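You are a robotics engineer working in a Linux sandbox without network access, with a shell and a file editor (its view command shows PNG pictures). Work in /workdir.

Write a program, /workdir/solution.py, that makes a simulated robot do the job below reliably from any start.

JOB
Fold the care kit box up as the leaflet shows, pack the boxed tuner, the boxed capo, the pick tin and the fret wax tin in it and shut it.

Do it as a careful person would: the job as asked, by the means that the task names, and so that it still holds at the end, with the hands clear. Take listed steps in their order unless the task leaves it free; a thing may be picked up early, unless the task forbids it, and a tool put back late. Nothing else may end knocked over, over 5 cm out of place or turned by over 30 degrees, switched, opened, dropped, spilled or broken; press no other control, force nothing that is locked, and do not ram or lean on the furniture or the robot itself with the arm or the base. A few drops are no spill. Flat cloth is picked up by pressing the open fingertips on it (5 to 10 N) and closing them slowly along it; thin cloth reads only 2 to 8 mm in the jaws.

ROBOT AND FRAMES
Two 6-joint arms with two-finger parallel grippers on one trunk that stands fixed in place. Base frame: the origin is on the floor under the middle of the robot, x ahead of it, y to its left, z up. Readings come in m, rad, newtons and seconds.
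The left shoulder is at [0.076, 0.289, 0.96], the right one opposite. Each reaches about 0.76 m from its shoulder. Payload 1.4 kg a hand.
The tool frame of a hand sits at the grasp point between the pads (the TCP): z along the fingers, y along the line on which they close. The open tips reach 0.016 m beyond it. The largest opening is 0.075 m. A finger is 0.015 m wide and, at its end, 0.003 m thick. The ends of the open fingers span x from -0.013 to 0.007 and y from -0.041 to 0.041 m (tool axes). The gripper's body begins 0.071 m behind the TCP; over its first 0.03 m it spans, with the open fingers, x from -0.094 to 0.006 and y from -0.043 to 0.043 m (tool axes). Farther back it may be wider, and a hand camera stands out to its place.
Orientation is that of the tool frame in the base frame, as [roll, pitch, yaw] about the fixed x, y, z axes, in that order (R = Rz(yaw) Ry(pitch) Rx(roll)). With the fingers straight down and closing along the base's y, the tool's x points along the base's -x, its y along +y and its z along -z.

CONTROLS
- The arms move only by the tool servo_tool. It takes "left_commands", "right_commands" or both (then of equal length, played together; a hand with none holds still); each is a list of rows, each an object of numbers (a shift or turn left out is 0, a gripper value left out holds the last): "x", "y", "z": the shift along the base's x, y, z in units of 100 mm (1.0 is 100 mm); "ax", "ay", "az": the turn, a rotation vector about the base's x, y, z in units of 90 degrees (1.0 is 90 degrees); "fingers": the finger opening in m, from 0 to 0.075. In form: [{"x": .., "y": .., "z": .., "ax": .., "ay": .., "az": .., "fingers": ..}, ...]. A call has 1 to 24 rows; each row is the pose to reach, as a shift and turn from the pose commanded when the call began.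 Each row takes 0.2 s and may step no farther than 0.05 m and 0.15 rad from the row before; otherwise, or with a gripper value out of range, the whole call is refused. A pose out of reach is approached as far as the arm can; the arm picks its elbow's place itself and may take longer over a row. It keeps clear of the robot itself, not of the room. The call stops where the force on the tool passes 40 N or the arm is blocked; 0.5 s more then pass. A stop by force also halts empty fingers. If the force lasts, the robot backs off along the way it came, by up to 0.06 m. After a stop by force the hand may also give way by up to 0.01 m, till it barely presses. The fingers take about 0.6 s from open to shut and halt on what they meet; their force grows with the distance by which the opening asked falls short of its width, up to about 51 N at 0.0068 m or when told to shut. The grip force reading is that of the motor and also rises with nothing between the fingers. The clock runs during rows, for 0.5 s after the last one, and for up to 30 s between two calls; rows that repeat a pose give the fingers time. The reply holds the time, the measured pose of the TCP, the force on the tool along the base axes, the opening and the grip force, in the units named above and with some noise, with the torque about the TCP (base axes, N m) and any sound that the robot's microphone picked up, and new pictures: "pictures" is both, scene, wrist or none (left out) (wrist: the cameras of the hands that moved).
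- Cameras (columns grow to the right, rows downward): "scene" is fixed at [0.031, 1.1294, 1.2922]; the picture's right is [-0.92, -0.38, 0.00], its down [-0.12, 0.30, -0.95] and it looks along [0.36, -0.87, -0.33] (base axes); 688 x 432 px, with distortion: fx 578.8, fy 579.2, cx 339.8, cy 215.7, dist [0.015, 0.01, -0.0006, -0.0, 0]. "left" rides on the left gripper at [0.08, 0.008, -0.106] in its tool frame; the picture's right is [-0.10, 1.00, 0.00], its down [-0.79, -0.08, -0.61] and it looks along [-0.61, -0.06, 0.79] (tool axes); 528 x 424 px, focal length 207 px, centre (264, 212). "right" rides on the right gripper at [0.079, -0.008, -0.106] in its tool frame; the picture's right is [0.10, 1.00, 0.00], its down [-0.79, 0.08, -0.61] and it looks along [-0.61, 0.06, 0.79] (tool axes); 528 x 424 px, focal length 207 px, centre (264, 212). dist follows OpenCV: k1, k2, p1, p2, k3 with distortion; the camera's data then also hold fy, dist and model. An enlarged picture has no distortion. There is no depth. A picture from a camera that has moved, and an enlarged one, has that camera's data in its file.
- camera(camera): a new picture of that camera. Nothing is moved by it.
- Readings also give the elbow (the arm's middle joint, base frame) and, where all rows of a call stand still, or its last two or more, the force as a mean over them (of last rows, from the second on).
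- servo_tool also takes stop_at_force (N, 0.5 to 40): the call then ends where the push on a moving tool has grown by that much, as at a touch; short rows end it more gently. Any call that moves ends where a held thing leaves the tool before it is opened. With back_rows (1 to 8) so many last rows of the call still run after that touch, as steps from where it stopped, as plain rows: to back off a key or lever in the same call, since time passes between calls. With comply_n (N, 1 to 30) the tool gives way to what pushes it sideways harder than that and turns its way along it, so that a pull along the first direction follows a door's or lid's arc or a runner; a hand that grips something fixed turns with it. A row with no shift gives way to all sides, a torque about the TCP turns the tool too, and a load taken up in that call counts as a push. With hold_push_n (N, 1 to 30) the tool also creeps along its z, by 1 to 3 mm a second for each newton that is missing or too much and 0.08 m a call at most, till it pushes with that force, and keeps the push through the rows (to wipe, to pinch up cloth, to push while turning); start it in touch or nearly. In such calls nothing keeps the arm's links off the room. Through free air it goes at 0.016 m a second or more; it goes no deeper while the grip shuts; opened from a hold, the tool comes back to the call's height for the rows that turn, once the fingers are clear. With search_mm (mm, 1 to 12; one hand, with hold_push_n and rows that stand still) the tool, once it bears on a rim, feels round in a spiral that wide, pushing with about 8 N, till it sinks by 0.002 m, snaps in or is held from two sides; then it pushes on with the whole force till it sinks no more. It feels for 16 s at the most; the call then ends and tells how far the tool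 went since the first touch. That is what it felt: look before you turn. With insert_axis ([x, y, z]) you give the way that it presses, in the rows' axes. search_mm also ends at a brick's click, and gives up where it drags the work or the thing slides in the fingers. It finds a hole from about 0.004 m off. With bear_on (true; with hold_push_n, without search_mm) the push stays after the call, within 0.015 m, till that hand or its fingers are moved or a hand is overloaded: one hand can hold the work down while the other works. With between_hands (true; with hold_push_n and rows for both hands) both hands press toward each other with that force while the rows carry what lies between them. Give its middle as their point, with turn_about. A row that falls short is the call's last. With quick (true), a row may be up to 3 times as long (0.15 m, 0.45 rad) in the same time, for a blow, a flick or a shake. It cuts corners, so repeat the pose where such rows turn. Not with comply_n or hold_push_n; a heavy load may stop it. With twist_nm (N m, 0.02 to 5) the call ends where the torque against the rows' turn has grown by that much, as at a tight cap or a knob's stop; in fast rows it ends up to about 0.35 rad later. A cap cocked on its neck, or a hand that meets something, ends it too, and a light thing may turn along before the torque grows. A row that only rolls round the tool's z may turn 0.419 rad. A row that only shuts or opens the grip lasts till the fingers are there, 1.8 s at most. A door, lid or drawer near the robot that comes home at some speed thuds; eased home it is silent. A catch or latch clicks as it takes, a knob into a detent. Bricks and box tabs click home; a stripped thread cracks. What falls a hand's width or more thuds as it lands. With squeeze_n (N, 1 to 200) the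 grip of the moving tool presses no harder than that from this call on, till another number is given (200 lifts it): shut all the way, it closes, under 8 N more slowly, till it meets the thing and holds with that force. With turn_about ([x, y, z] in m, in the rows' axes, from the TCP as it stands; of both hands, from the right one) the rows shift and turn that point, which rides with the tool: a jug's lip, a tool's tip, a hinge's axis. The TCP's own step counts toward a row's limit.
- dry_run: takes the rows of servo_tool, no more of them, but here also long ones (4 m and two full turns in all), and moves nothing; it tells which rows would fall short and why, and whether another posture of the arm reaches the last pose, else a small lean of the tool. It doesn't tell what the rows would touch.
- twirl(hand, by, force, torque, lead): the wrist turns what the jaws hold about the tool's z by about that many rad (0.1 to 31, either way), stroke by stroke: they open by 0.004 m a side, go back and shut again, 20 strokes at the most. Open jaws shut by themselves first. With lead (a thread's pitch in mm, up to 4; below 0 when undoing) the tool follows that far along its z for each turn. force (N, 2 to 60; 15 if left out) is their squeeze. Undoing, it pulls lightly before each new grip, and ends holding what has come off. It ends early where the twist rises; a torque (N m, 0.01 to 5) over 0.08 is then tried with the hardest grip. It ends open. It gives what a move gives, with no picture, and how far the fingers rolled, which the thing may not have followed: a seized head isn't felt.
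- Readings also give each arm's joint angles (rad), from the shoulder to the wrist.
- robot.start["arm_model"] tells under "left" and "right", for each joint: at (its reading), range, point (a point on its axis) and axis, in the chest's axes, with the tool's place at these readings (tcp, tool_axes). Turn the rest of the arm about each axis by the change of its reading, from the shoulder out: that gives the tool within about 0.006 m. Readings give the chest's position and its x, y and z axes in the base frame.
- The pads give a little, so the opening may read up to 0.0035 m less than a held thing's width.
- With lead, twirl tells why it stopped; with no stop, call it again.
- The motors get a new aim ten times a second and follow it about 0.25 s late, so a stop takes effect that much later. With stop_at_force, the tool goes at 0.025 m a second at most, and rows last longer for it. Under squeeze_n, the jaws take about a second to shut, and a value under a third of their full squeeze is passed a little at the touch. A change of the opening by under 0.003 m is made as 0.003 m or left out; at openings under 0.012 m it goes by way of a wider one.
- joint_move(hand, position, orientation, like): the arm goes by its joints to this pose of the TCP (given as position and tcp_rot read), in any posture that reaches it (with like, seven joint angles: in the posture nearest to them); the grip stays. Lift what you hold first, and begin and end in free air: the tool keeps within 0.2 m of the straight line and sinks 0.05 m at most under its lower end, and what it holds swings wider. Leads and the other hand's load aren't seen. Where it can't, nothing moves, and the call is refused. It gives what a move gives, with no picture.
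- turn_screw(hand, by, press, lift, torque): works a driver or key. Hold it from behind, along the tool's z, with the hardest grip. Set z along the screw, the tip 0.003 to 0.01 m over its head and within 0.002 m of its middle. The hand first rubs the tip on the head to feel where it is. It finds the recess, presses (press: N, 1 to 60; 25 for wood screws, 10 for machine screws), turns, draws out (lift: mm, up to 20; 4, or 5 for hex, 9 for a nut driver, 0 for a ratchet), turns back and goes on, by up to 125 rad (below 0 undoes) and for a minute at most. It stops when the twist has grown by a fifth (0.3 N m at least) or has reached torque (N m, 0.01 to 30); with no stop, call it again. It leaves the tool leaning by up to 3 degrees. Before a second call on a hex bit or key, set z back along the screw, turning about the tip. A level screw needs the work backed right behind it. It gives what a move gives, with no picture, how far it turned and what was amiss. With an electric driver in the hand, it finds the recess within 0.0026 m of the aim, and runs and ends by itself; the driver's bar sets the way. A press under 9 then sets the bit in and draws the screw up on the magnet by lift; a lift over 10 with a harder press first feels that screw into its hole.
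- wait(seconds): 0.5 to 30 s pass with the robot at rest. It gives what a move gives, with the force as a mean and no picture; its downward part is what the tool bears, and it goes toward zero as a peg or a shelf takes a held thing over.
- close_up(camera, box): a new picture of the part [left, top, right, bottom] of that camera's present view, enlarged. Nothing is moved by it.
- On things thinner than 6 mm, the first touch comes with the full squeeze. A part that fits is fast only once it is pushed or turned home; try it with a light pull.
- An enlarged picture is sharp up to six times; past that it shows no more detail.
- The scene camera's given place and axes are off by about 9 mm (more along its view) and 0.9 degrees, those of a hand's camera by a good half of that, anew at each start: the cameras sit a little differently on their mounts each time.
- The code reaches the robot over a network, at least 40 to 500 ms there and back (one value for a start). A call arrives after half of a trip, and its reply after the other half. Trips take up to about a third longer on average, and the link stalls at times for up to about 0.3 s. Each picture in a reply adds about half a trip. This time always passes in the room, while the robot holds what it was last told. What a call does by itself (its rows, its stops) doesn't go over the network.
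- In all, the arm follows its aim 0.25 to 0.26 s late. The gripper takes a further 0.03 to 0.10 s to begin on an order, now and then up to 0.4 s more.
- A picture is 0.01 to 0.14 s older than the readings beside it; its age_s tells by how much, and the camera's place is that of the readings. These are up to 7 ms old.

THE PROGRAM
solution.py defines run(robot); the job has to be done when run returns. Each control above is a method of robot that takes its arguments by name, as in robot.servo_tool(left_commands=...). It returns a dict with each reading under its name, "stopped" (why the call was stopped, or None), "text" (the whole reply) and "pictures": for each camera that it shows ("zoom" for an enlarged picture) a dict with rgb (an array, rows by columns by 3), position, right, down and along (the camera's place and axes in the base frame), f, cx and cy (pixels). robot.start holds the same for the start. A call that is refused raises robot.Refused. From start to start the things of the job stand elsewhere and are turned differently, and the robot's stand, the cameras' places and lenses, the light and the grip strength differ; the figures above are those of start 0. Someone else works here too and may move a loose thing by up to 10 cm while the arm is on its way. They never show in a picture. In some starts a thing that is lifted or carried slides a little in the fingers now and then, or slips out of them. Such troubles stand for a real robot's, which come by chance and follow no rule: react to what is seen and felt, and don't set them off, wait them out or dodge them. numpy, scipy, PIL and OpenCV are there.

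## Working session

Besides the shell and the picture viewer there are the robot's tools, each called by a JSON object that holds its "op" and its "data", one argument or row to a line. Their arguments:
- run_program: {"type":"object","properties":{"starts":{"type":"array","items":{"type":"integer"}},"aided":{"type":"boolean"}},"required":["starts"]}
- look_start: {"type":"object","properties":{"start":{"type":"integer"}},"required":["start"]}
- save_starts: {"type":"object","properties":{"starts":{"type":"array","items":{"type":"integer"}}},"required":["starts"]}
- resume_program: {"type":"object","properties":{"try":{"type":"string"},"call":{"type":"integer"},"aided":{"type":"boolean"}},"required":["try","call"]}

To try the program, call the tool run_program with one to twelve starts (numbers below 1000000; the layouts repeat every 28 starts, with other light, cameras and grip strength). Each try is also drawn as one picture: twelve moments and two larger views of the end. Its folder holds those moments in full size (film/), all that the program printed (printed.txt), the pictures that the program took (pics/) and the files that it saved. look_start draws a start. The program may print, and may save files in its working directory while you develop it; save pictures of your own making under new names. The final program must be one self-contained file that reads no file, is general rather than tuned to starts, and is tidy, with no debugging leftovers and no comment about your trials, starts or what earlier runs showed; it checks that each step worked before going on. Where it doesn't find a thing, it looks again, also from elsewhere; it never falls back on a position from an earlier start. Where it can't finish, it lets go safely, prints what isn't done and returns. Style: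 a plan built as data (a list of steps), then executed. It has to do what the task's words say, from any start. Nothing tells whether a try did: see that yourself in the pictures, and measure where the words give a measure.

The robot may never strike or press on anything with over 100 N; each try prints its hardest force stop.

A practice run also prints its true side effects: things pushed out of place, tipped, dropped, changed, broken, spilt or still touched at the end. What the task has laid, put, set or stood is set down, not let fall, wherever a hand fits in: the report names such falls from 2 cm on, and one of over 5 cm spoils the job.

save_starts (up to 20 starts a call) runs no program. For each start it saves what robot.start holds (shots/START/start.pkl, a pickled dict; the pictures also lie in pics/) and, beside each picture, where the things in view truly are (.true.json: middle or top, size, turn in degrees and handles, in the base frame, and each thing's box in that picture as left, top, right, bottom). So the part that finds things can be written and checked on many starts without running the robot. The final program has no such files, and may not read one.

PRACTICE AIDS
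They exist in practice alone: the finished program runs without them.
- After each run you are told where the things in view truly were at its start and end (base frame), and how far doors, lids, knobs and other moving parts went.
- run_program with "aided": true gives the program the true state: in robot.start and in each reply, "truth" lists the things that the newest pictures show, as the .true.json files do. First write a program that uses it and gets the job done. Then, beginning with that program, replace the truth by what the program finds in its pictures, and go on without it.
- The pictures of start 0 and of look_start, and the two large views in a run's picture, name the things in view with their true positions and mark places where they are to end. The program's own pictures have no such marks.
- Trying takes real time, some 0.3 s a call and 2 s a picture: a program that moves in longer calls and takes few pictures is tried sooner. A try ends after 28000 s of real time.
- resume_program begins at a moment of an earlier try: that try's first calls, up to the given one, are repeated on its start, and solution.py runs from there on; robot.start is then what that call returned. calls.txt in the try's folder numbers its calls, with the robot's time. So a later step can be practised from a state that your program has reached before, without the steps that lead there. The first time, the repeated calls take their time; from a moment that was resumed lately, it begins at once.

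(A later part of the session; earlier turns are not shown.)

View /workdir/runs/116_start36/fit_759.jpg

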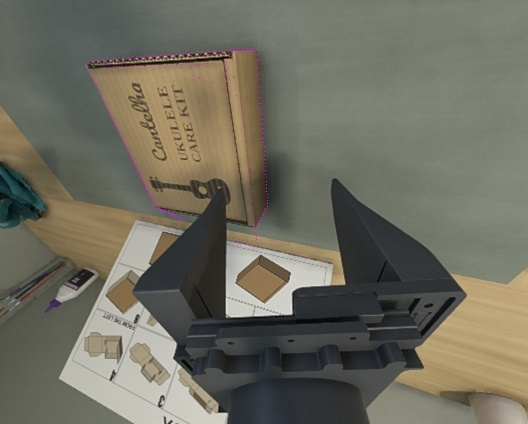

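{"op": "run_program", "data": {
  "starts": [57,58,59,62,65,66,67,68,69],
  "aided": true
}}

```text
start 57: the program ran to its end; ended at 1555 s after 625 calls; force stops 0; side effects: none; picture: runs/117_start57/film.png
truly, at the start (base frame, m): care kit box middle [0.377, 0.125, 0.754], turned -176.0 degrees; boxed tuner middle [0.452, 0.469, 0.764], turned 40.0 degrees; care kit box inside top [0.378, 0.123, 0.756], turned -176.0 degrees; boxed capo middle [0.269, 0.436, 0.762], turned -69.0 degrees; pick tin middle [0.527, -0.251, 0.761], turned -15.0 degrees; fret wax tin middle [0.404, -0.301, 0.762], turned -74.0 degrees; care kit box right lid wing middle [0.291, -0.081, 0.754], turned to 0.0 degrees (shut 90.0, open 0.0); care kit box right back ear middle [0.274, 0.017, 0.754], turned to 0.0 degrees (shut 90.0, open 0.0); care kit box lid middle [0.391, -0.071, 0.754], turned to 0.0 degrees (shut 90.0, open 0.0); care kit box wall top middle [0.369, 0.253, 0.754], turned to -0.0 degrees (shut 90.0, open 0.0); care kit box front wall middle [0.371, 0.225, 0.754], turned to -0.0 degrees (shut 90.0, open 0.0); care kit box right front ear middle [0.26, 0.22, 0.754], turned to -0.0 degrees (shut 90.0, open 0.0); care kit box inner wall middle [0.367, 0.28, 0.754], turned to 0.0 degrees (shut 90.0, open 0.0); care kit box back wall middle [0.384, 0.024, 0.754], turned to -0.0 degrees (shut 90.0, open 0.0); care kit box lid flap middle [0.397, -0.162, 0.754], turned to 0.0 degrees (shut 90.0, open 0.0); care kit box right side middle [0.267, 0.117, 0.754], turned to 0.0 degrees (shut 90.0, open 0.0)
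truly, at the end (base frame, m): care kit box middle [0.405, 0.053, 0.754], turned -179.0 degrees; teal t-shirt middle [0.558, -0.581, 0.772], its own corners (two of the hem, then the upper outer ends) [[0.479, -0.585, 0.741], [0.551, -0.577, 0.741], [0.607, -0.679, 0.741], [0.503, -0.504, 0.741]], the middle of its top edge [0.642, -0.603, 0.745], 20% lying open; care kit box wall top middle [0.403, 0.126, 0.803], turned to 78.3 degrees (shut 90.0, open 0.0); care kit box front wall middle [0.403, 0.129, 0.779], turned to 89.5 degrees (shut 90.0, open 0.0); care kit box inner wall middle [0.403, 0.122, 0.78], turned to 100.6 degrees (shut 90.0, open 0.0); care kit box lid flap middle [0.403, 0.118, 0.778], turned to 85.4 degrees (shut 90.0, open 0.0); packing board middle [0.381, 0.078, 0.746], turned -86.0 degrees; care kit box right side middle [0.318, 0.051, 0.779], turned to 89.6 degrees (shut 90.0, open 0.0); care kit box lid middle [0.405, 0.046, 0.8], turned to 94.4 degrees (shut 90.0, open 0.0); care kit box right lid wing middle [0.324, 0.046, 0.782], turned to 92.1 degrees (shut 90.0, open 0.0); care kit box left side middle [0.492, 0.055, 0.779], turned to 89.6 degrees (shut 90.0, open 0.0); care kit box right back ear middle [0.347, -0.022, 0.779], turned to 89.7 degrees (shut 90.0, open 0.0); care kit box back wall middle [0.407, -0.025, 0.779], turned to 87.5 degrees (shut 90.0, open 0.0)
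truly, parts that move: care kit box right lid wing turns from 90 (shut) to 0 (open) degrees: 0 at the start, 0 to 156.8 on the way, 92.1 at the end; care kit box right back ear turns from 90 (shut) to 0 (open) degrees: 0 at the start, -0.7 to 141.6 on the way, 89.7 at the end; care kit box lid turns from 90 (shut) to 0 (open) degrees: 0 at the start, -1.6 to 94.4 on the way, 94.4 at the end; care kit box wall top turns from 90 (shut) to 0 (open) degrees: -0 at the start, -0 to 80 on the way, 78.3 at the end; care kit box front wall turns from 90 (shut) to 0 (open) degrees: -0 at the start, -0.2 to 90.7 on the way, 89.5 at the end; care kit box right front ear turns from 90 (shut) to 0 (open) degrees: -0 at the start, -0.8 to 143.9 on the way, 89.6 at the end; care kit box inner wall turns from 90 (shut) to 0 (open) degrees: 0 at the start, -0.2 to 130.7 on the way, 100.6 at the end; care kit box back wall turns from 90 (shut) to 0 (open) degrees: -0 at the start, -0.6 to 90.5 on the way, 87.5 at the end
steps 29 calls 621 977s ['fold the far back ear in x2']

start 58: the program ran to its end; ended at 1655 s after 680 calls; force stops 0; side effects: none; picture: runs/117_start58/film.png
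truly, at the start (base frame, m): care kit box middle [0.434, -0.042, 0.754], turned -179.0 degrees; boxed tuner middle [0.517, 0.292, 0.764], turned -43.0 degrees; care kit box inside top [0.435, -0.044, 0.756], turned -179.0 degrees; boxed capo middle [0.418, 0.317, 0.758], turned -43.0 degrees; pick tin middle [0.567, -0.355, 0.761], turned 9.0 degrees; fret wax tin middle [0.496, -0.499, 0.755], turned 2.0 degrees; red plug middle [0.275, 0.563, 0.747], turned 13.0 degrees; red plug middle [0.315, 0.563, 0.747], turned 171.0 degrees; yellow plug middle [0.345, 0.563, 0.747], turned 119.0 degrees; yellow plug middle [0.385, 0.563, 0.747], turned 168.0 degrees; blue plug middle [0.415, 0.563, 0.747], turned 31.0 degrees; blue plug middle [0.455, 0.563, 0.747], turned 170.0 degrees; red lead middle [0.295, 0.667, 0.743]; yellow lead middle [0.365, 0.668, 0.743]; blue lead middle [0.435, 0.667, 0.743]; care kit box lid flap middle [0.437, -0.329, 0.754], turned to 0.0 degrees (shut 90.0, open 0.0)
truly, at the end (base frame, m): care kit box middle [0.406, 0.037, 0.754], turned 177.0 degrees; care kit box wall top middle [0.409, 0.11, 0.803], turned to 79.6 degrees (shut 90.0, open 0.0); care kit box front wall middle [0.409, 0.113, 0.779], turned to 89.5 degrees (shut 90.0, open 0.0); care kit box inner wall middle [0.409, 0.106, 0.78], turned to 99.4 degrees (shut 90.0, open 0.0); care kit box lid flap middle [0.409, 0.102, 0.779], turned to 85.8 degrees (shut 90.0, open 0.0); packing board middle [0.435, -0.088, 0.746], turned -89.0 degrees; care kit box right side middle [0.319, 0.04, 0.779], turned to 89.4 degrees (shut 90.0, open 0.0); care kit box right lid wing middle [0.324, 0.036, 0.782], turned to 90.4 degrees (shut 90.0, open 0.0); care kit box back wall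 middle [0.402, -0.041, 0.779], turned to 87.5 degrees (shut 90.0, open 0.0); care kit box right back ear middle [0.343, -0.034, 0.779], turned to 89.7 degrees (shut 90.0, open 0.0); care kit box lid middle [0.406, 0.029, 0.801], turned to 93.9 degrees (shut 90.0, open 0.0); care kit box left side middle [0.493, 0.033, 0.779], turned to 89.4 degrees (shut 90.0, open 0.0); teal t-shirt middle [0.608, -0.731, 0.772], its own corners (two of the hem, then the upper outer ends) [[0.529, -0.735, 0.741], [0.601, -0.727, 0.741], [0.657, -0.829, 0.741], [0.553, -0.654, 0.741]], the middle of its top edge [0.692, -0.753, 0.745], 20% lying open
truly, parts that move: care kit box lid flap turns from 90 (shut) to 0 (open) degrees: 0 at the start, 0 to 107.1 on the way, 85.8 at the end; care kit box right lid wing turns from 90 (shut) to 0 (open) degrees: 0 at the start, 0 to 159.4 on the way, 90.4 at the end; care kit box lid turns from 90 (shut) to 0 (open) degrees: 0 at the start, -0.7 to 93.9 on the way, 93.9 at the end; care kit box front wall turns from 90 (shut) to 0 (open) degrees: -0 at the start, -0.3 to 90.6 on the way, 89.5 at the end; care kit box wall top turns from 90 (shut) to 0 (open) degrees: 0 at the start, 0 to 80.3 on the way, 79.6 at the end; care kit box inner wall turns from 90 (shut) to 0 (open) degrees: 0 at the start, 0 to 129.3 on the way, 99.4 at the end; care kit box right front ear turns from 90 (shut) to 0 (open) degrees: -0 at the start, -1.4 to 141.9 on the way, 89.6 at the end; care kit box right side turns from 90 (shut) to 0 (open) degrees: 0 at the start, 0 to 135 on the way, 89.4 at the end
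pack the pick tin: stopped in row 10 (right hand): the held thing left the tool; the commanded pose is now the measured one
steps 29 calls 676 1022s ['start the near side x2', 'start the far side x2', 'fold the far back ear in x2', 'pack the pick tin x2']

start 59: the program ran to its end; ended at 1686 s after 641 calls; force stops 0; side effects: none; picture: runs/117_start59/film.png
truly, at the start (base frame, m): care kit box middle [0.392, 0.229, 0.754], turned 166.0 degrees; boxed tuner middle [0.483, 0.494, 0.764], turned -18.0 degrees; care kit box inside top [0.392, 0.227, 0.756], turned 166.0 degrees; boxed capo middle [0.207, 0.461, 0.762], turned 57.0 degrees; pick tin middle [0.43, -0.187, 0.761], turned -108.0 degrees; fret wax tin middle [0.479, -0.267, 0.762], turned 76.0 degrees; care kit box right side middle [0.285, 0.256, 0.754], turned to -0.0 degrees (shut 90.0, open 0.0); care kit box right front ear middle [0.31, 0.355, 0.754], turned to -0.0 degrees (shut 90.0, open 0.0); care kit box right lid wing middle [0.246, 0.06, 0.754], turned to 0.0 degrees (shut 90.0, open 0.0); care kit box front wall middle [0.417, 0.326, 0.754], turned to -0.0 degrees (shut 90.0, open 0.0); care kit box lid flap middle [0.321, -0.05, 0.754], turned to 0.0 degrees (shut 90.0, open 0.0); care kit box lid middle [0.344, 0.039, 0.754], turned to 0.0 degrees (shut 90.0, open 0.0); care kit box wall top middle [0.424, 0.353, 0.754], turned to 0.0 degrees (shut 90.0, open 0.0); care kit box inner wall middle [0.43, 0.379, 0.754], turned to 0.0 degrees (shut 90.0, open 0.0); care kit box right back ear middle [0.26, 0.159, 0.754], turned to 0.0 degrees (shut 90.0, open 0.0); packing board middle [0.359, 0.115, 0.746], turned -89.0 degrees
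truly, at the end (base frame, m): care kit box middle [0.377, 0.054, 0.754], turned -180.0 degrees; teal t-shirt middle [0.558, -0.531, 0.772], its own corners (two of the hem, then the upper outer ends) [[0.479, -0.535, 0.741], [0.551, -0.527, 0.741], [0.607, -0.629, 0.741], [0.503, -0.454, 0.741]], the middle of its top edge [0.642, -0.553, 0.745], 20% lying open; care kit box wall top middle [0.376, 0.128, 0.803], turned to 81.1 degrees (shut 90.0, open 0.0); care kit box front wall middle [0.376, 0.131, 0.779], turned to 89.5 degrees (shut 90.0, open 0.0); care kit box inner wall middle [0.376, 0.124, 0.78], turned to 97.9 degrees (shut 90.0, open 0.0); care kit box lid flap middle [0.376, 0.12, 0.778], turned to 85.2 degrees (shut 90.0, open 0.0); packing board middle [0.359, 0.114, 0.746], turned -89.0 degrees; care kit box lid middle [0.377, 0.047, 0.8], turned to 94.5 degrees (shut 90.0, open 0.0); care kit box right side middle [0.29, 0.054, 0.779], turned to 89.6 degrees (shut 90.0, open 0.0); care kit box right lid wing middle [0.295, 0.049, 0.782], turned to 90.7 degrees (shut 90.0, open 0.0); care kit box left side middle [0.463, 0.055, 0.779], turned to 89.6 degrees (shut 90.0, open 0.0); care kit box back wall middle [0.377, -0.023, 0.779], turned to 87.5 degrees (shut 90.0, open 0.0); care kit box right back ear middle [0.317, -0.019, 0.779], turned to 89.4 degrees (shut 90.0, open 0.0)
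truly, parts that move: care kit box right side turns from 90 (shut) to 0 (open) degrees: -0 at the start, -0 to 131.1 on the way, 89.6 at the end; care kit box right front ear turns from 90 (shut) to 0 (open) degrees: -0 at the start, -1.1 to 142 on the way, 89.6 at the end; care kit box right lid wing turns from 90 (shut) to 0 (open) degrees: 0 at the start, 0 to 154.6 on the way, 90.7 at the end; care kit box front wall turns from 90 (shut) to 0 (open) degrees: -0 at the start, -0.3 to 90.8 on the way, 89.5 at the end; care kit box lid flap turns from 90 (shut) to 0 (open) degrees: 0 at the start, 0 to 115.5 on the way, 85.2 at the end; care kit box lid turns from 90 (shut) to 0 (open) degrees: 0 at the start, -0.7 to 94.5 on the way, 94.5 at the end; care kit box wall top turns from 90 (shut) to 0 (open) degrees: 0 at the start, -0.3 to 83 on the way, 81.1 at the end; care kit box inner wall turns from 90 (shut) to 0 (open) degrees: 0 at the start, 0 to 132.8 on the way, 97.9 at the end
steps 29 calls 637 1051s ['start the inner wall x2', 'pack the boxed capo x2']

start 62: the program ran to its end; ended at 1897 s after 764 calls; force stops 0; side effects: none; picture: runs/117_start62/film.png
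truly, at the start (base frame, m): care kit box middle [0.482, 0.173, 0.754], turned -180.0 degrees; boxed tuner middle [0.607, 0.393, 0.764], turned 104.0 degrees; care kit box inside top [0.482, 0.171, 0.756], turned -180.0 degrees; boxed capo middle [0.357, 0.394, 0.762], turned 31.0 degrees; pick tin middle [0.365, -0.225, 0.761], turned -85.0 degrees; fret wax tin middle [0.614, -0.212, 0.762], turned -57.0 degrees; care kit box right lid wing middle [0.384, -0.027, 0.754], turned to 0.0 degrees (shut 90.0, open 0.0); care kit box right back ear middle [0.373, 0.072, 0.754], turned to 0.0 degrees (shut 90.0, open 0.0); care kit box right front ear middle [0.371, 0.274, 0.754], turned to -0.0 degrees (shut 90.0, open 0.0); care kit box right side middle [0.372, 0.172, 0.754], turned to 0.0 degrees (shut 90.0, open 0.0); care kit box lid middle [0.484, -0.024, 0.754], turned to 0.0 degrees (shut 90.0, open 0.0); care kit box lid flap middle [0.485, -0.115, 0.754], turned to 0.0 degrees (shut 90.0, open 0.0); care kit box front wall middle [0.482, 0.273, 0.754], turned to -0.0 degrees (shut 90.0, open 0.0); care kit box wall top middle [0.481, 0.301, 0.754], turned to -0.0 degrees (shut 90.0, open 0.0); care kit box back wall middle [0.483, 0.072, 0.754], turned to -0.0 degrees (shut 90.0, open 0.0); care kit box inner wall middle [0.481, 0.328, 0.754], turned to 0.0 degrees (shut 90.0, open 0.0)
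truly, at the end (base frame, m): care kit box middle [0.4, 0.066, 0.754], turned 179.0 degrees; care kit box wall top middle [0.401, 0.14, 0.803], turned to 74.4 degrees (shut 90.0, open 0.0); care kit box front wall middle [0.401, 0.143, 0.779], turned to 89.6 degrees (shut 90.0, open 0.0); care kit box inner wall middle [0.401, 0.136, 0.781], turned to 104.4 degrees (shut 90.0, open 0.0); care kit box lid flap middle [0.401, 0.132, 0.778], turned to 85.2 degrees (shut 90.0, open 0.0); teal t-shirt middle [0.658, -0.53, 0.772], its own corners (two of the hem, then the upper outer ends) [[0.579, -0.535, 0.741], [0.651, -0.526, 0.741], [0.708, -0.629, 0.741], [0.603, -0.454, 0.741]], the middle of its top edge [0.742, -0.553, 0.745], 20% lying open; packing board middle [0.483, 0.126, 0.746], turned -90.0 degrees; care kit box right side middle [0.314, 0.067, 0.779], turned to 89.6 degrees (shut 90.0, open 0.0); care kit box lid middle [0.4, 0.059, 0.8], turned to 94.6 degrees (shut 90.0, open 0.0); care kit box right lid wing middle [0.318, 0.063, 0.781], turned to 89.1 degrees (shut 90.0, open 0.0); care kit box left side middle [0.487, 0.066, 0.779], turned to 89.6 degrees (shut 90.0, open 0.0); care kit box back wall middle [0.4, -0.011, 0.779], turned to 87.5 degrees (shut 90.0, open 0.0); care kit box right back ear middle [0.34, -0.006, 0.779], turned to 89.4 degrees (shut 90.0, open 0.0)
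truly, parts that move: care kit box right lid wing turns from 90 (shut) to 0 (open) degrees: 0 at the start, 0 to 156 on the way, 89.1 at the end; care kit box right back ear turns from 90 (shut) to 0 (open) degrees: 0 at the start, -2.8 to 144.7 on the way, 89.4 at the end; care kit box right front ear turns from 90 (shut) to 0 (open) degrees: -0 at the start, -2.8 to 142.3 on the way, 89.6 at the end; care kit box right side turns from 90 (shut) to 0 (open) degrees: 0 at the start, 0 to 135.8 on the way, 89.6 at the end; care kit box lid turns from 90 (shut) to 0 (open) degrees: 0 at the start, -0.6 to 94.6 on the way, 94.6 at the end; care kit box lid flap turns from 90 (shut) to 0 (open) degrees: 0 at the start, 0 to 111.8 on the way, 85.2 at the end; care kit box front wall turns from 90 (shut) to 0 (open) degrees: -0 at the start, -0.3 to 92.8 on the way, 89.6 at the end; care kit box wall top turns from 90 (shut) to 0 (open) degrees: -0 at the start, -0 to 80.3 on the way, 74.4 at the end
clear the way: the fret wax tin is not between the fingers
steps 29 calls 760 1163s ['clear the way x2', 'start the near side x2', 'roll the front wall over x2', 'start the far wing x2']

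start 65: the program ran to its end; ended at 1923 s after 778 calls; force stops 0; side effects: none; picture: runs/117_start65/film.png
truly, at the start (base frame, m): care kit box middle [0.518, 0.085, 0.754], turned -171.0 degrees; boxed tuner middle [0.547, 0.344, 0.764], turned -25.0 degrees; care kit box inside top [0.519, 0.084, 0.756], turned -171.0 degrees; boxed capo middle [0.345, 0.322, 0.762], turned -17.0 degrees; pick tin middle [0.456, -0.346, 0.756], turned 62.0 degrees; fret wax tin middle [0.599, -0.348, 0.757], turned 44.0 degrees; care kit box right front ear middle [0.392, 0.168, 0.754], turned to -0.0 degrees (shut 90.0, open 0.0); care kit box right back ear middle [0.426, -0.032, 0.754], turned to 0.0 degrees (shut 90.0, open 0.0); care kit box right lid wing middle [0.452, -0.128, 0.754], turned to 0.0 degrees (shut 90.0, open 0.0); care kit box right side middle [0.409, 0.067, 0.754], turned to -0.0 degrees (shut 90.0, open 0.0); care kit box front wall middle [0.502, 0.185, 0.754], turned to -0.0 degrees (shut 90.0, open 0.0); care kit box wall top middle [0.497, 0.212, 0.754], turned to 0.0 degrees (shut 90.0, open 0.0); care kit box inner wall middle [0.493, 0.238, 0.754], turned to 0.0 degrees (shut 90.0, open 0.0); packing board middle [0.485, 0.059, 0.746], turned -92.0 degrees; care kit box back wall middle [0.535, -0.014, 0.754], turned to -0.0 degrees (shut 90.0, open 0.0); care kit box lid middle [0.55, -0.108, 0.754], turned to 0.0 degrees (shut 90.0, open 0.0)
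truly, at the end (base frame, m): care kit box middle [0.398, 0.033, 0.754], turned 176.0 degrees; care kit box wall top middle [0.403, 0.106, 0.803], turned to 80.0 degrees (shut 90.0, open 0.0); care kit box front wall middle [0.403, 0.109, 0.779], turned to 89.5 degrees (shut 90.0, open 0.0); care kit box inner wall middle [0.402, 0.102, 0.78], turned to 99.0 degrees (shut 90.0, open 0.0); care kit box lid flap middle [0.402, 0.098, 0.778], turned to 85.4 degrees (shut 90.0, open 0.0); teal t-shirt middle [0.658, -0.58, 0.772], its own corners (two of the hem, then the upper outer ends) [[0.579, -0.585, 0.741], [0.651, -0.576, 0.741], [0.708, -0.679, 0.741], [0.603, -0.504, 0.741]], the middle of its top edge [0.742, -0.603, 0.745], 20% lying open; care kit box back wall middle [0.392, -0.045, 0.779], turned to 87.5 degrees (shut 90.0, open 0.0); care kit box right side middle [0.311, 0.039, 0.779], turned to 89.7 degrees (shut 90.0, open 0.0); care kit box right back ear middle [0.333, -0.037, 0.779], turned to 89.4 degrees (shut 90.0, open 0.0); care kit box right lid wing middle [0.317, 0.034, 0.782], turned to 94.2 degrees (shut 90.0, open 0.0); care kit box lid middle [0.397, 0.026, 0.8], turned to 94.3 degrees (shut 90.0, open 0.0); packing board middle [0.485, 0.059, 0.746], turned -92.0 degrees; care kit box left side middle [0.484, 0.027, 0.779], turned to 89.7 degrees (shut 90.0, open 0.0)
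truly, parts that move: care kit box right front ear turns from 90 (shut) to 0 (open) degrees: -0 at the start, -1.9 to 138.4 on the way, 89.6 at the end; care kit box right back ear turns from 90 (shut) to 0 (open) degrees: 0 at the start, -1.9 to 147 on the way, 89.4 at the end; care kit box right lid wing turns from 90 (shut) to 0 (open) degrees: 0 at the start, 0 to 161.7 on the way, 94.2 at the end; care kit box right side turns from 90 (shut) to 0 (open) degrees: -0 at the start, -0 to 135.3 on the way, 89.7 at the end; care kit box front wall turns from 90 (shut) to 0 (open) degrees: -0 at the start, -0.3 to 93 on the way, 89.5 at the end; care kit box wall top turns from 90 (shut) to 0 (open) degrees: 0 at the start, -0.2 to 84.9 on the way, 80 at the end; care kit box inner wall turns from 90 (shut) to 0 (open) degrees: 0 at the start, -0.1 to 129.7 on the way, 99 at the end; care kit box back wall turns from 90 (shut) to 0 (open) degrees: -0 at the start, -0.9 to 90.5 on the way, 87.5 at the end
steps 29 calls 774 1215s ['start the inner wall x2', 'start the near side x3', 'start the far side x2', 'roll the front wall over x2']

start 66: the program ran to its end; ended at 1687 s after 707 calls; force stops 0; side effects: none; picture: runs/117_start66/film.png
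truly, at the start (base frame, m): care kit box middle [0.423, 0.015, 0.754], turned -178.0 degrees; boxed tuner middle [0.451, 0.339, 0.764], turned 111.0 degrees; care kit box inside top [0.423, 0.014, 0.756], turned -178.0 degrees; boxed capo middle [0.307, 0.292, 0.762], turned -53.0 degrees; pick tin middle [0.38, -0.401, 0.761], turned 11.0 degrees; fret wax tin middle [0.298, -0.387, 0.762], turned -26.0 degrees; care kit box right lid wing middle [0.329, -0.187, 0.754], turned to 0.0 degrees (shut 90.0, open 0.0); care kit box lid middle [0.429, -0.181, 0.754], turned to 0.0 degrees (shut 90.0, open 0.0); care kit box right back ear middle [0.316, -0.088, 0.754], turned to 0.0 degrees (shut 90.0, open 0.0); care kit box lid flap middle [0.432, -0.272, 0.754], turned to 0.0 degrees (shut 90.0, open 0.0); care kit box back wall middle [0.426, -0.085, 0.754], turned to -0.0 degrees (shut 90.0, open 0.0); care kit box right front ear middle [0.309, 0.114, 0.754], turned to -0.0 degrees (shut 90.0, open 0.0); care kit box right side middle [0.313, 0.012, 0.754], turned to 0.0 degrees (shut 90.0, open 0.0); care kit box left lid wing middle [0.53, -0.181, 0.754], turned to 0.0 degrees (shut 90.0, open 0.0); packing board middle [0.425, -0.031, 0.746], turned -88.0 degrees; care kit box left back ear middle [0.537, -0.081, 0.754], turned to 0.0 degrees (shut 90.0, open 0.0)
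truly, at the end (base frame, m): care kit box middle [0.402, 0.034, 0.754], turned -178.0 degrees; care kit box wall top middle [0.4, 0.107, 0.803], turned to 80.7 degrees (shut 90.0, open 0.0); care kit box front wall middle [0.4, 0.111, 0.779], turned to 89.5 degrees (shut 90.0, open 0.0); care kit box inner wall middle [0.4, 0.103, 0.78], turned to 98.4 degrees (shut 90.0, open 0.0); care kit box lid flap middle [0.401, 0.099, 0.781], turned to 86.3 degrees (shut 90.0, open 0.0); care kit box right back ear middle [0.345, -0.041, 0.779], turned to 89.4 degrees (shut 90.0, open 0.0); teal t-shirt middle [0.608, -0.681, 0.772], its own corners (two of the hem, then the upper outer ends) [[0.529, -0.685, 0.741], [0.601, -0.677, 0.741], [0.657, -0.779, 0.741], [0.553, -0.604, 0.741]], the middle of its top edge [0.692, -0.703, 0.745], 20% lying open; care kit box back wall middle [0.405, -0.044, 0.779], turned to 87.4 degrees (shut 90.0, open 0.0); care kit box lid middle [0.403, 0.027, 0.801], turned to 93.4 degrees (shut 90.0, open 0.0); care kit box right side middle [0.316, 0.031, 0.779], turned to 89.5 degrees (shut 90.0, open 0.0); care kit box right lid wing middle [0.321, 0.027, 0.783], turned to 91.4 degrees (shut 90.0, open 0.0); care kit box left side middle [0.489, 0.036, 0.779], turned to 89.5 degrees (shut 90.0, open 0.0); packing board middle [0.425, -0.031, 0.746], turned -88.0 degrees
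truly, parts that move: care kit box right lid wing turns from 90 (shut) to 0 (open) degrees: 0 at the start, 0 to 157 on the way, 91.4 at the end; care kit box lid turns from 90 (shut) to 0 (open) degrees: 0 at the start, -0.5 to 93.4 on the way, 93.4 at the end; care kit box right back ear turns from 90 (shut) to 0 (open) degrees: 0 at the start, -1.2 to 144.9 on the way, 89.4 at the end; care kit box lid flap turns from 90 (shut) to 0 (open) degrees: 0 at the start, 0 to 118.6 on the way, 86.3 at the end; care kit box back wall turns from 90 (shut) to 0 (open) degrees: -0 at the start, -0.7 to 90.5 on the way, 87.4 at the end; care kit box right front ear turns from 90 (shut) to 0 (open) degrees: -0 at the start, -1.4 to 142.6 on the way, 89.6 at the end; care kit box right side turns from 90 (shut) to 0 (open) degrees: 0 at the start, 0 to 134.9 on the way, 89.5 at the end; care kit box left lid wing turns from 90 (shut) to 0 (open) degrees: 0 at the start, 0 to 158.9 on the way, 93.9 at the end
steps 29 calls 703 1088s ['start the inner wall x2', 'fold the far back ear in x2', 'roll the front wall over x2']

start 67: the program ran to its end; ended at 1410 s after 558 calls; force stops 0; side effects: none; picture: runs/117_start67/film.png
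truly, at the start (base frame, m): care kit box middle [0.508, 0.156, 0.754], turned -179.0 degrees; boxed tuner middle [0.636, 0.458, 0.764], turned 25.0 degrees; care kit box inside top [0.508, 0.154, 0.756], turned -179.0 degrees; boxed capo middle [0.447, 0.507, 0.76], turned 115.0 degrees; pick tin middle [0.529, -0.238, 0.761], turned -34.0 degrees; fret wax tin middle [0.607, -0.241, 0.762], turned 79.0 degrees; care kit box right side middle [0.397, 0.154, 0.754], turned to 0.0 degrees (shut 90.0, open 0.0); care kit box right front ear middle [0.396, 0.257, 0.754], turned to -0.0 degrees (shut 90.0, open 0.0); care kit box right back ear middle [0.399, 0.054, 0.754], turned to 0.0 degrees (shut 90.0, open 0.0); care kit box front wall middle [0.506, 0.256, 0.754], turned to -0.0 degrees (shut 90.0, open 0.0); care kit box wall top middle [0.506, 0.284, 0.754], turned to 0.0 degrees (shut 90.0, open 0.0); packing board middle [0.508, 0.109, 0.746], turned -89.0 degrees; care kit box inner wall middle [0.506, 0.311, 0.754], turned to 0.0 degrees (shut 90.0, open 0.0); care kit box back wall middle [0.509, 0.055, 0.754], turned to -0.0 degrees (shut 90.0, open 0.0); care kit box right lid wing middle [0.41, -0.045, 0.754], turned to 0.0 degrees (shut 90.0, open 0.0); care kit box lid flap middle [0.511, -0.132, 0.754], turned to 0.0 degrees (shut 90.0, open 0.0)
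truly, at the end (base frame, m): care kit box middle [0.342, 0.045, 0.755], turned -169.0 degrees; boxed tuner middle [0.636, 0.458, 0.764], turned 25.0 degrees; care kit box inside top [0.343, 0.043, 0.756], turned -169.0 degrees; boxed capo middle [0.447, 0.511, 0.759], turned 114.0 degrees; pick tin middle [0.458, -0.346, 0.748], turned -79.0 degrees; fret wax tin middle [0.375, -0.347, 0.749], turned -27.0 degrees; care kit box lid flap middle [0.399, -0.237, 0.755], turned to 0.1 degrees (shut 90.0, open 0.0); care kit box inner wall middle [0.312, 0.194, 0.765], turned to 24.8 degrees (shut 90.0, open 0.0); care kit box right lid wing middle [0.284, -0.171, 0.755], turned to 0.2 degrees (shut 90.0, open 0.0); care kit box wall top middle [0.317, 0.17, 0.755], turned to -0.3 degrees (shut 90.0, open 0.0); care kit box left front ear middle [0.427, 0.166, 0.767], turned to -0.8 degrees (shut 90.0, open 0.0); care kit box lid middle [0.381, -0.148, 0.754], turned to 0.0 degrees (shut 90.0, open 0.0); care kit box front wall middle [0.322, 0.143, 0.755], turned to 0.2 degrees (shut 90.0, open 0.0); care kit box right front ear middle [0.232, 0.127, 0.778], turned to -0.6 degrees (shut 90.0, open 0.0); care kit box left lid wing middle [0.48, -0.131, 0.755], turned to 0.4 degrees (shut 90.0, open 0.0); care kit box right back ear middle [0.272, -0.072, 0.778], turned to -0.1 degrees (shut 90.0, open 0.0)
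truly, parts that move: care kit box right side turns from 90 (shut) to 0 (open) degrees: 0 at the start, 0 to 132.6 on the way, 76.7 at the end; care kit box right front ear turns from 90 (shut) to 0 (open) degrees: -0 at the start, -1 to 0.1 on the way, -0.6 at the end; care kit box right back ear turns from 90 (shut) to 0 (open) degrees: 0 at the start, -0.1 to 0.1 on the way, -0.1 at the end; care kit box front wall turns from 90 (shut) to 0 (open) degrees: -0 at the start, -0.3 to 0.2 on the way, 0.2 at the end; care kit box wall top turns from 90 (shut) to 0 (open) degrees: 0 at the start, -0.5 to 1.8 on the way, -0.3 at the end; care kit box inner wall turns from 90 (shut) to 0 (open) degrees: 0 at the start, -0.3 to 54.9 on the way, 24.8 at the end; care kit box back wall turns from 90 (shut) to 0 (open) degrees: -0 at the start, -0.1 to 1 on the way, -0.1 at the end; care kit box right lid wing turns from 90 (shut) to 0 (open) degrees: 0 at the start, 0 to 0.2 on the way, 0.2 at the end
FAILED 7 fold the far side up
steps 7 calls 556 826s ['start the inner wall x2', 'start the near side x2', 'start the far side x2', 'fold the far side up x4']

start 68: the program ran to its end; ended at 1637 s after 685 calls; force stops 0; side effects: none; picture: runs/117_start68/film.png
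truly, at the start (base frame, m): care kit box middle [0.462, 0.027, 0.754], turned -180.0 degrees; boxed tuner middle [0.583, 0.272, 0.764], turned -44.0 degrees; care kit box inside top [0.462, 0.025, 0.756], turned -180.0 degrees; boxed capo middle [0.383, 0.379, 0.759], turned -73.0 degrees; pick tin middle [0.488, -0.417, 0.759], turned -166.0 degrees; fret wax tin middle [0.378, -0.398, 0.762], turned -104.0 degrees; care kit box right front ear middle [0.352, 0.129, 0.754], turned to -0.0 degrees (shut 90.0, open 0.0); care kit box right side middle [0.352, 0.026, 0.754], turned to 0.0 degrees (shut 90.0, open 0.0); care kit box front wall middle [0.462, 0.127, 0.754], turned to -0.0 degrees (shut 90.0, open 0.0); care kit box wall top middle [0.462, 0.155, 0.754], turned to 0.0 degrees (shut 90.0, open 0.0); care kit box inner wall middle [0.462, 0.182, 0.754], turned to 0.0 degrees (shut 90.0, open 0.0); care kit box right back ear middle [0.352, -0.074, 0.754], turned to 0.0 degrees (shut 90.0, open 0.0); packing board middle [0.463, -0.02, 0.746], turned -90.0 degrees; care kit box back wall middle [0.463, -0.074, 0.754], turned to -0.0 degrees (shut 90.0, open 0.0); care kit box left front ear middle [0.573, 0.129, 0.754], turned to -0.0 degrees (shut 90.0, open 0.0); care kit box left side middle [0.573, 0.027, 0.754], turned to 0.0 degrees (shut 90.0, open 0.0)
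truly, at the end (base frame, m): care kit box middle [0.409, 0.03, 0.754], turned 176.0 degrees; care kit box wall top middle [0.414, 0.103, 0.803], turned to 76.9 degrees (shut 90.0, open 0.0); care kit box front wall middle [0.415, 0.106, 0.779], turned to 89.6 degrees (shut 90.0, open 0.0); care kit box inner wall middle [0.414, 0.099, 0.78], turned to 102.0 degrees (shut 90.0, open 0.0); care kit box lid flap middle [0.414, 0.095, 0.778], turned to 85.2 degrees (shut 90.0, open 0.0); care kit box back wall middle [0.403, -0.048, 0.779], turned to 87.5 degrees (shut 90.0, open 0.0); care kit box right back ear middle [0.344, -0.039, 0.779], turned to 89.4 degrees (shut 90.0, open 0.0); care kit box right side middle [0.322, 0.036, 0.779], turned to 89.6 degrees (shut 90.0, open 0.0); care kit box right lid wing middle [0.327, 0.031, 0.781], turned to 91.9 degrees (shut 90.0, open 0.0); care kit box lid middle [0.408, 0.023, 0.8], turned to 94.6 degrees (shut 90.0, open 0.0); teal t-shirt middle [0.658, -0.681, 0.772], its own corners (two of the hem, then the upper outer ends) [[0.579, -0.685, 0.741], [0.651, -0.677, 0.741], [0.707, -0.779, 0.741], [0.603, -0.604, 0.741]], the middle of its top edge [0.742, -0.703, 0.745], 20% lying open
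truly, parts that move: care kit box right front ear turns from 90 (shut) to 0 (open) degrees: -0 at the start, -2.3 to 145.4 on the way, 89.6 at the end; care kit box right side turns from 90 (shut) to 0 (open) degrees: 0 at the start, 0 to 135.5 on the way, 89.6 at the end; care kit box front wall turns from 90 (shut) to 0 (open) degrees: -0 at the start, -0.3 to 90.6 on the way, 89.6 at the end; care kit box wall top turns from 90 (shut) to 0 (open) degrees: 0 at the start, 0 to 80.9 on the way, 76.9 at the end; care kit box inner wall turns from 90 (shut) to 0 (open) degrees: 0 at the start, -0.1 to 129.8 on the way, 102 at the end; care kit box right back ear turns from 90 (shut) to 0 (open) degrees: 0 at the start, -2.3 to 143.1 on the way, 89.4 at the end; care kit box back wall turns from 90 (shut) to 0 (open) degrees: -0 at the start, -1.4 to 90.5 on the way, 87.5 at the end; care kit box left front ear turns from 90 (shut) to 0 (open) degrees: -0 at the start, -1.9 to 143.5 on the way, 89.6 at the end
steps 29 calls 681 1057s ['start the inner wall x3', 'start the near side x2']

start 69: the program ran to its end; ended at 1899 s after 726 calls; force stops 2, the hardest at 52 N; side effects: none; picture: runs/117_start69/film.png
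truly, at the start (base frame, m): care kit box middle [0.426, 0.132, 0.754], turned 169.0 degrees; boxed tuner middle [0.405, 0.435, 0.764], turned 144.0 degrees; care kit box inside top [0.426, 0.13, 0.756], turned 169.0 degrees; boxed capo middle [0.292, 0.455, 0.762], turned -36.0 degrees; pick tin middle [0.341, -0.362, 0.748], turned -152.0 degrees; fret wax tin middle [0.28, -0.253, 0.762], turned 47.0 degrees; care kit box right lid wing middle [0.29, -0.044, 0.754], turned to 0.0 degrees (shut 90.0, open 0.0); care kit box right front ear middle [0.337, 0.254, 0.754], turned to -0.0 degrees (shut 90.0, open 0.0); care kit box right side middle [0.318, 0.153, 0.754], turned to 0.0 degrees (shut 90.0, open 0.0); care kit box right back ear middle [0.299, 0.055, 0.754], turned to 0.0 degrees (shut 90.0, open 0.0); care kit box lid middle [0.389, -0.061, 0.754], turned to 0.0 degrees (shut 90.0, open 0.0); care kit box front wall middle [0.446, 0.231, 0.754], turned to -0.0 degrees (shut 90.0, open 0.0); care kit box wall top middle [0.451, 0.258, 0.754], turned to -0.0 degrees (shut 90.0, open 0.0); care kit box inner wall middle [0.456, 0.284, 0.754], turned to 0.0 degrees (shut 90.0, open 0.0); care kit box lid flap middle [0.371, -0.15, 0.754], turned to 0.0 degrees (shut 90.0, open 0.0); care kit box back wall middle [0.407, 0.033, 0.754], turned to -0.0 degrees (shut 90.0, open 0.0)
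truly, at the end (base frame, m): care kit box middle [0.392, 0.036, 0.754], turned 178.0 degrees; teal t-shirt middle [0.558, -0.58, 0.772], its own corners (two of the hem, then the upper outer ends) [[0.479, -0.585, 0.741], [0.551, -0.576, 0.741], [0.608, -0.679, 0.741], [0.503, -0.504, 0.741]], the middle of its top edge [0.642, -0.603, 0.745], 20% lying open; care kit box wall top middle [0.394, 0.109, 0.803], turned to 78.5 degrees (shut 90.0, open 0.0); care kit box front wall middle [0.394, 0.113, 0.779], turned to 89.5 degrees (shut 90.0, open 0.0); care kit box inner wall middle [0.394, 0.106, 0.78], turned to 100.5 degrees (shut 90.0, open 0.0); care kit box lid flap middle [0.394, 0.101, 0.779], turned to 85.6 degrees (shut 90.0, open 0.0); packing board middle [0.375, 0.07, 0.746], turned -90.0 degrees; care kit box back wall middle [0.39, -0.042, 0.779], turned to 87.5 degrees (shut 90.0, open 0.0); care kit box right back ear middle [0.33, -0.036, 0.779], turned to 89.4 degrees (shut 90.0, open 0.0); care kit box right side middle [0.305, 0.038, 0.779], turned to 89.5 degrees (shut 90.0, open 0.0); care kit box right lid wing middle [0.313, 0.033, 0.782], turned to 100.4 degrees (shut 90.0, open 0.0); care kit box lid middle [0.392, 0.029, 0.8], turned to 94.2 degrees (shut 90.0, open 0.0); care kit box left side middle [0.479, 0.034, 0.779], turned to 89.5 degrees (shut 90.0, open 0.0)
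truly, parts that move: care kit box right lid wing turns from 90 (shut) to 0 (open) degrees: 0 at the start, 0 to 169.7 on the way, 100.4 at the end; care kit box right front ear turns from 90 (shut) to 0 (open) degrees: -0 at the start, -1.3 to 144.1 on the way, 89.6 at the end; care kit box right side turns from 90 (shut) to 0 (open) degrees: 0 at the start, 0 to 134.7 on the way, 89.5 at the end; care kit box right back ear turns from 90 (shut) to 0 (open) degrees: 0 at the start, -1.3 to 146 on the way, 89.4 at the end; care kit box lid turns from 90 (shut) to 0 (open) degrees: 0 at the start, -0.6 to 94.2 on the way, 94.2 at the end; care kit box front wall turns from 90 (shut) to 0 (open) degrees: -0 at the start, -0.5 to 91.5 on the way, 89.5 at the end; care kit box wall top turns from 90 (shut) to 0 (open) degrees: -0 at the start, -0 to 83.5 on the way, 78.5 at the end; care kit box inner wall turns from 90 (shut) to 0 (open) degrees: 0 at the start, 0 to 133.2 on the way, 100.5 at the end
start the near wing: stopped in row 4 (right hand): the force on the tool passed its limit at 40 N (the readings are from after the stop); the commanded pose is now the measured one
start the near wing: stopped in row 4 (right hand): the force on the tool passed its limit at 52 N (the readings are from after the stop); the commanded pose is now the measured one
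steps 29 calls 722 1139s ['start the near wing x5']
```

```bash
cd /workdir; ./sm 117
```

```text
== 117_start57 |0: . |1: s s s s |2: s s s s |3: . <slid [-18, 97, 0] > [-1, 15, 0]> I=18/16 |4: N=21/20 |5: N=79/79 |6: F=20/22 |7: F=83/81 |8: F=72/71,FF=84/85 |9: N=73/72,NF=85/85 |10: F=67/66,FB=65/66 F=72/70,FB=83/84 |11: N=74/73,NB=83/84 |12: F=83/82 |13: N=82/80 |14: t[0.2,0.1,-0.3] t[-0.6,0.1,-0.0] <>> 351 heard click, click> W=90/90,I=99/100 |15: NW=28/25 |16: NW=92/93 |17: FW=28/26 |18: FW=94/92 |19: LF=25/26 |20: LF=57/58 |21: B=20/21,L=-1/-1 |22: B=44/43 |23: s s |24: s s |25: s s |26: s s |27: . s s s s |28: L=69/67,FB=84/90!@597 B=89/88,L=89/94,LF=87/85
== 117_start58 |0: . |1: s s s s |2: s s s s |3: . <slid [24, -71, 1] > [-1, -6, -1]> I=18/16 |4: N=15/14 N=25/25 |5: N=79/80 |6: F=12/15 F=23/26 |7: [5,3,0]F=84/82!@205 |8: F=72/70,FF=82/81 |9: N=72/73,NF=84/84 |10: F=67/66,FB=67/67 F=70/70,FB=84/85 |11: N=72/72,NB=86/86 |12: F=85/82 |13: N=81/80 |14: t[0.4,0.6,-0.2] t[0.5,0.2,-0.0] <>> 381 heard click, click> W=90/90,I=99/99 |15: NW=26/24 |16: NW=92/91 |17: FW=24/25 |18: FW=94/93 |19: LF=24/26 |20: LF=63/62 |21: B=19/20,L=1/-1 |22: B=44/44 |23: s s |24: s s |25: s <>> 597 heard thud> <TROUBLE 597 Trouble('stopped in row 10 (right hand): the held thing left the tool; the commanded pose is now t> . s s s |26: s s |27: . s s s s |28: L=69/68 B=89/88,L=90/94,LF=87/86,FB=84/90!@676
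== 117_start59 |0: . |1: s s s s |2: s s s s |3: [5,2,1].!@81 <slid [20, 176, -14] > [-2, 22, 0]> I=17/15 I=29/28 |4: N=33/17!@129 |5: [5,4,0]N=79/78!@158 |6: F=19/20 |7: [6,3,0]F=82/81!@206 |8: [7,1,0]F=72/71,FF=85/84!@220 |9: N=72/72,NF=84/84 |10: [6,1,0]F=72/71,FB=83/83!@253 |11: N=73/72,NB=84/84 |12: F=83/82 |13: [5,3,1]N=80/78!@292 |14: t[-0.0,-3.1,-0.4] t[-1.1,3.9,0.1] <>> 365 heard click, click> W=90/90,I=99/97 |15: NW=26/24 |16: NW=90/92 |17: [6,2,0]FW=26/26!@436 |18: FW=93/92 |19: [-5,2,1]LF=21/25!@477 |20: LF=66/67 |21: B=19/21,L=1/-1 |22: [5,4,0]B=44/43!@534 |23: s s |24: s s s s |25: s s |26: s s |27: [6,2,0].!@604 s s s s |28: L=65/66 B=88/89,L=92/94,LF=87/85,FB=85/92!@637
== 117_start62 |0: . |1: s s s s |2: s s s <TROUBLE 50 Trouble('the fret wax tin is not between the fingers')> . s s s s s s s s |3: . <slid [17, 109, 0] > [-3, 20, 2]> I=19/15 |4: N=14/12 N=23/22 |5: N=80/80 |6: . <slid [60, 23, 3] > [2, -4, -1]> F=20/21 |7: [6,0,0]F=81/80!@251 |8: [5,3,-1]F=72/71,FF=86/88!@265 |9: N=76/75,NF=86/84 |10: F=70/70,FB=84/84 |11: N=74/72,NB=86/86 |12: [6,0,0]F=82/81!@324 |13: N=82/81 |14: t[1.2,-1.7,-0.2] <f 373 l False want [-20.  44.  46.] is [-27.  52.  53.] [ 3.  0. 29.]> W=52/53,I=52/47 t[-1.7,0.5,-0.5] t[0.8,2.5,-0.2] <>> 442 heard click, click> W=90/90,I=99/99 |15: . <slid [-51, 3, 0] > [-1, -1, 0]> NW=26/23 |16: NW=90/91 |17: . <slid [61, -3, 1] > [2, 2, 0]> FW=16/16 FW=36/36 |18: FW=96/95 |19: LF=24/25 |20: LF=64/65 |21: B=20/20,L=-1/-0 |22: . <slid [8, -7, -6] > [-1, 0, 0]> B=44/42 |23: s s |24: s s |25: s s |26: s s |27: [5,1,-1].!@726 s s s s |28: L=70/69 B=86/89,L=92/95,LF=87/85,FB=84/92,NB=85/92!@760
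== 117_start65 |0: NOFIT . NOFIT . . |1: s s s s |2: s s s s s s |3: . <slid [57, 59, 12] > [5, 12, 3]> I=17/16 I=30/29 |4: N=3/4 N=10/8 N=20/20 |5: N=80/80 |6: . <slid [63, 12, 3] > [3, -4, 1]> F=13/14 F=21/23 |7: [6,3,-1]F=83/82!@271 |8: [6,1,-1]F=72/70,FF=85/85!@285 |9: N=75/75,NF=85/82 |10: F=70/70,FB=84/85 |11: N=75/73,NB=86/87 |12: [6,1,0]F=84/82!@343 |13: N=82/80 |14: t[2.4,3.0,0.1] <f 395 l False want [-20.  44.  46.] is [-27.  50.  49.] [-0.  0. 28.]> W=53/53,I=50/52 t[-0.6,-0.6,-0.4] t[-0.2,2.8,-0.1] <>> 466 heard click, click> W=90/89,I=99/94 |15: . <slid [-61, 19, 2] > [2, -1, 0]> NW=25/24 |16: NW=94/95 |17: . <slid [66, -7, 1] > [1, 2, 0]> FW=23/25 |18: FW=98/97 |19: LF=22/24 |20: LF=67/70 |21: B=20/20,L=-1/-1 |22: . <slid [14, -14, -2] > [-1, 0, -1]> B=44/42 |23: s s s |24: s s |25: s s |26: s s |27: . s s s s |28: L=70/70 B=85/89,L=93/94,LF=87/85,NB=85/92!@774
== 117_start66 |0: . |1: s s s s |2: s s |3: . <slid [20, -15, 0] > [-2, 0, 1]> I=16/14 I=32/30 |4: N=21/20 |5: N=79/80 |6: F=20/21 |7: F=82/81 |8: F=72/71,FF=83/83 |9: N=73/73,NF=85/84 |10: [5,0,0]F=66/65,FB=66/67!@253 [5,0,0]F=71/70,FB=84/84!@269 |11: N=73/74,NB=85/86 |12: [5,2,0]F=83/81!@298 |13: N=81/80 |14: t[0.6,-2.1,-0.0] <f 340 l False want [-20.  44.  46.] is [-24.  50.  51.] [ 3.  4. 29.]> W=54/53,I=45/42 t[-0.4,-1.0,-0.3] t[-0.3,2.0,0.1] <>> 420 heard click, click> <f 420 l False want [37. 75. 50.] is [35. 71. 41.] [ -8. -13.  31.]> W=90/89,I=99/95 |15: NW=27/25 |16: NW=90/92 |17: FW=26/27 |18: FW=94/94 |19: . <slid [14, 7, -1] > [2, 2, 1]> LF=23/26 |20: LF=68/70 |21: B=18/21,L=2/-0 |22: B=44/44 |23: s s |24: s s s |25: s s |26: s s |27: . s s s s |28: L=69/69,FB=84/90!@682 B=87/89,L=98/93,LF=87/86,FB=84/92,NB=85/92!@703
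== 117_start67 |0: . |1: s s s s |2: s s s s |3: . <slid [19, 108, 0] > [3, 21, 1]> I=12/10 . <slid [3, 23, 1] > [-3, 3, 0]> I=26/25 |4: N=13/12 N=23/23 |5: N=77/78 |6: . <slid [84, 4, 0] > [2, -2, -1]> F=8/9 F=23/24 |7: [5,-1,0]F=30/32!@255 F=32/33 . . <slid [-45, -11, 8] > [-11, -3, 3]> F=33/33 F=33/33 . . . <slid [-52, -2, 10] > [-10, -1, 4]> [5,1,1]F=34/33!@436 F=33/33 . . . <slid [-57, 0, 11] > [-12, -2, 4]> [5,0,1]F=33/33!@532 [5,0,1]F=33/33!@556
== 117_start68 |0: . |1: s s s s |2: s s |3: . <slid [23, -2, 0] > [-3, -1, 0]> I=2/0 I=11/8 I=21/20 |4: N=14/12 N=22/21 |5: N=79/80 |6: . <slid [37, -3, 0] > [-1, -1, -1]> F=17/19 |7: F=81/80 |8: F=73/71,FF=84/85 |9: N=72/73,NF=86/86 |10: F=71/70,FB=84/84 |11: N=73/74,NB=84/85 |12: F=81/80 |13: N=83/80 |14: t[1.7,1.4,-0.3] t[0.1,1.2,-0.1] <>> 386 heard click, click> W=90/90,I=99/98 |15: . <slid [-43, 9, 0] > [1, -2, 0]> NW=23/22 |16: NW=92/93 |17: . <slid [41, -3, 2] > [0, 2, 0]> FW=24/25 |18: FW=93/92 |19: LF=23/25 |20: LF=62/61 |21: B=24/21,L=-2/-1 |22: B=46/43 |23: s s |24: s s s |25: s s |26: s s |27: . s s s s |28: L=69/69 B=85/89,L=93/95,LF=87/85,FB=85/92,NB=84/92!@681
== 117_start69 |0: . |1: s(35 err 10) s(35 err 16) s s |2: s s |3: . <slid [37, 103, -11] > [4, 16, -2]> I=18/16 |4: N=19/18 |5: N=79/80 |6: F=21/21 |7: F=80/80 |8: F=70/70,FF=85/86 |9: N=74/74,NF=85/85 |10: [5,-1,0]F=70/69,FB=85/85!@219 |11: N=73/73,NB=87/86 |12: [5,-1,0]F=81/80!@246 |13: N=82/80 |14: t[-0.1,-0.3,-0.4] t[-1.0,2.2,0.1] <>> 330 heard click, click> W=90/89,I=99/97 |15: . <slid [3, 23, -1] > [1, 0, 0]> <TROUBLE 361 Trouble('stopped in row 4 (right hand): the force on the tool passed its limit at 40 N (the readin> NW=6/0 <TROUBLE 376 Trouble('stopped in row 4 (right hand): the force on the tool passed its limit at 52 N (the readin> NW=6/0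 NW=6/0 NW=9/4 NW=28/26 |16: NW=62/61 NW=101/101 |17: FW=23/27 |18: FW=94/94 |19: LF=23/26 |20: LF=65/65 |21: B=19/21,L=1/-1 |22: B=43/43 |23: s s s |24: s s s |25: s s |26: . <slid [12, -3, 0] > [1, 0, 0]> s s |27: . s s s s |28: L=79/71!@695 B=89/88,L=90/94,LF=87/86
```

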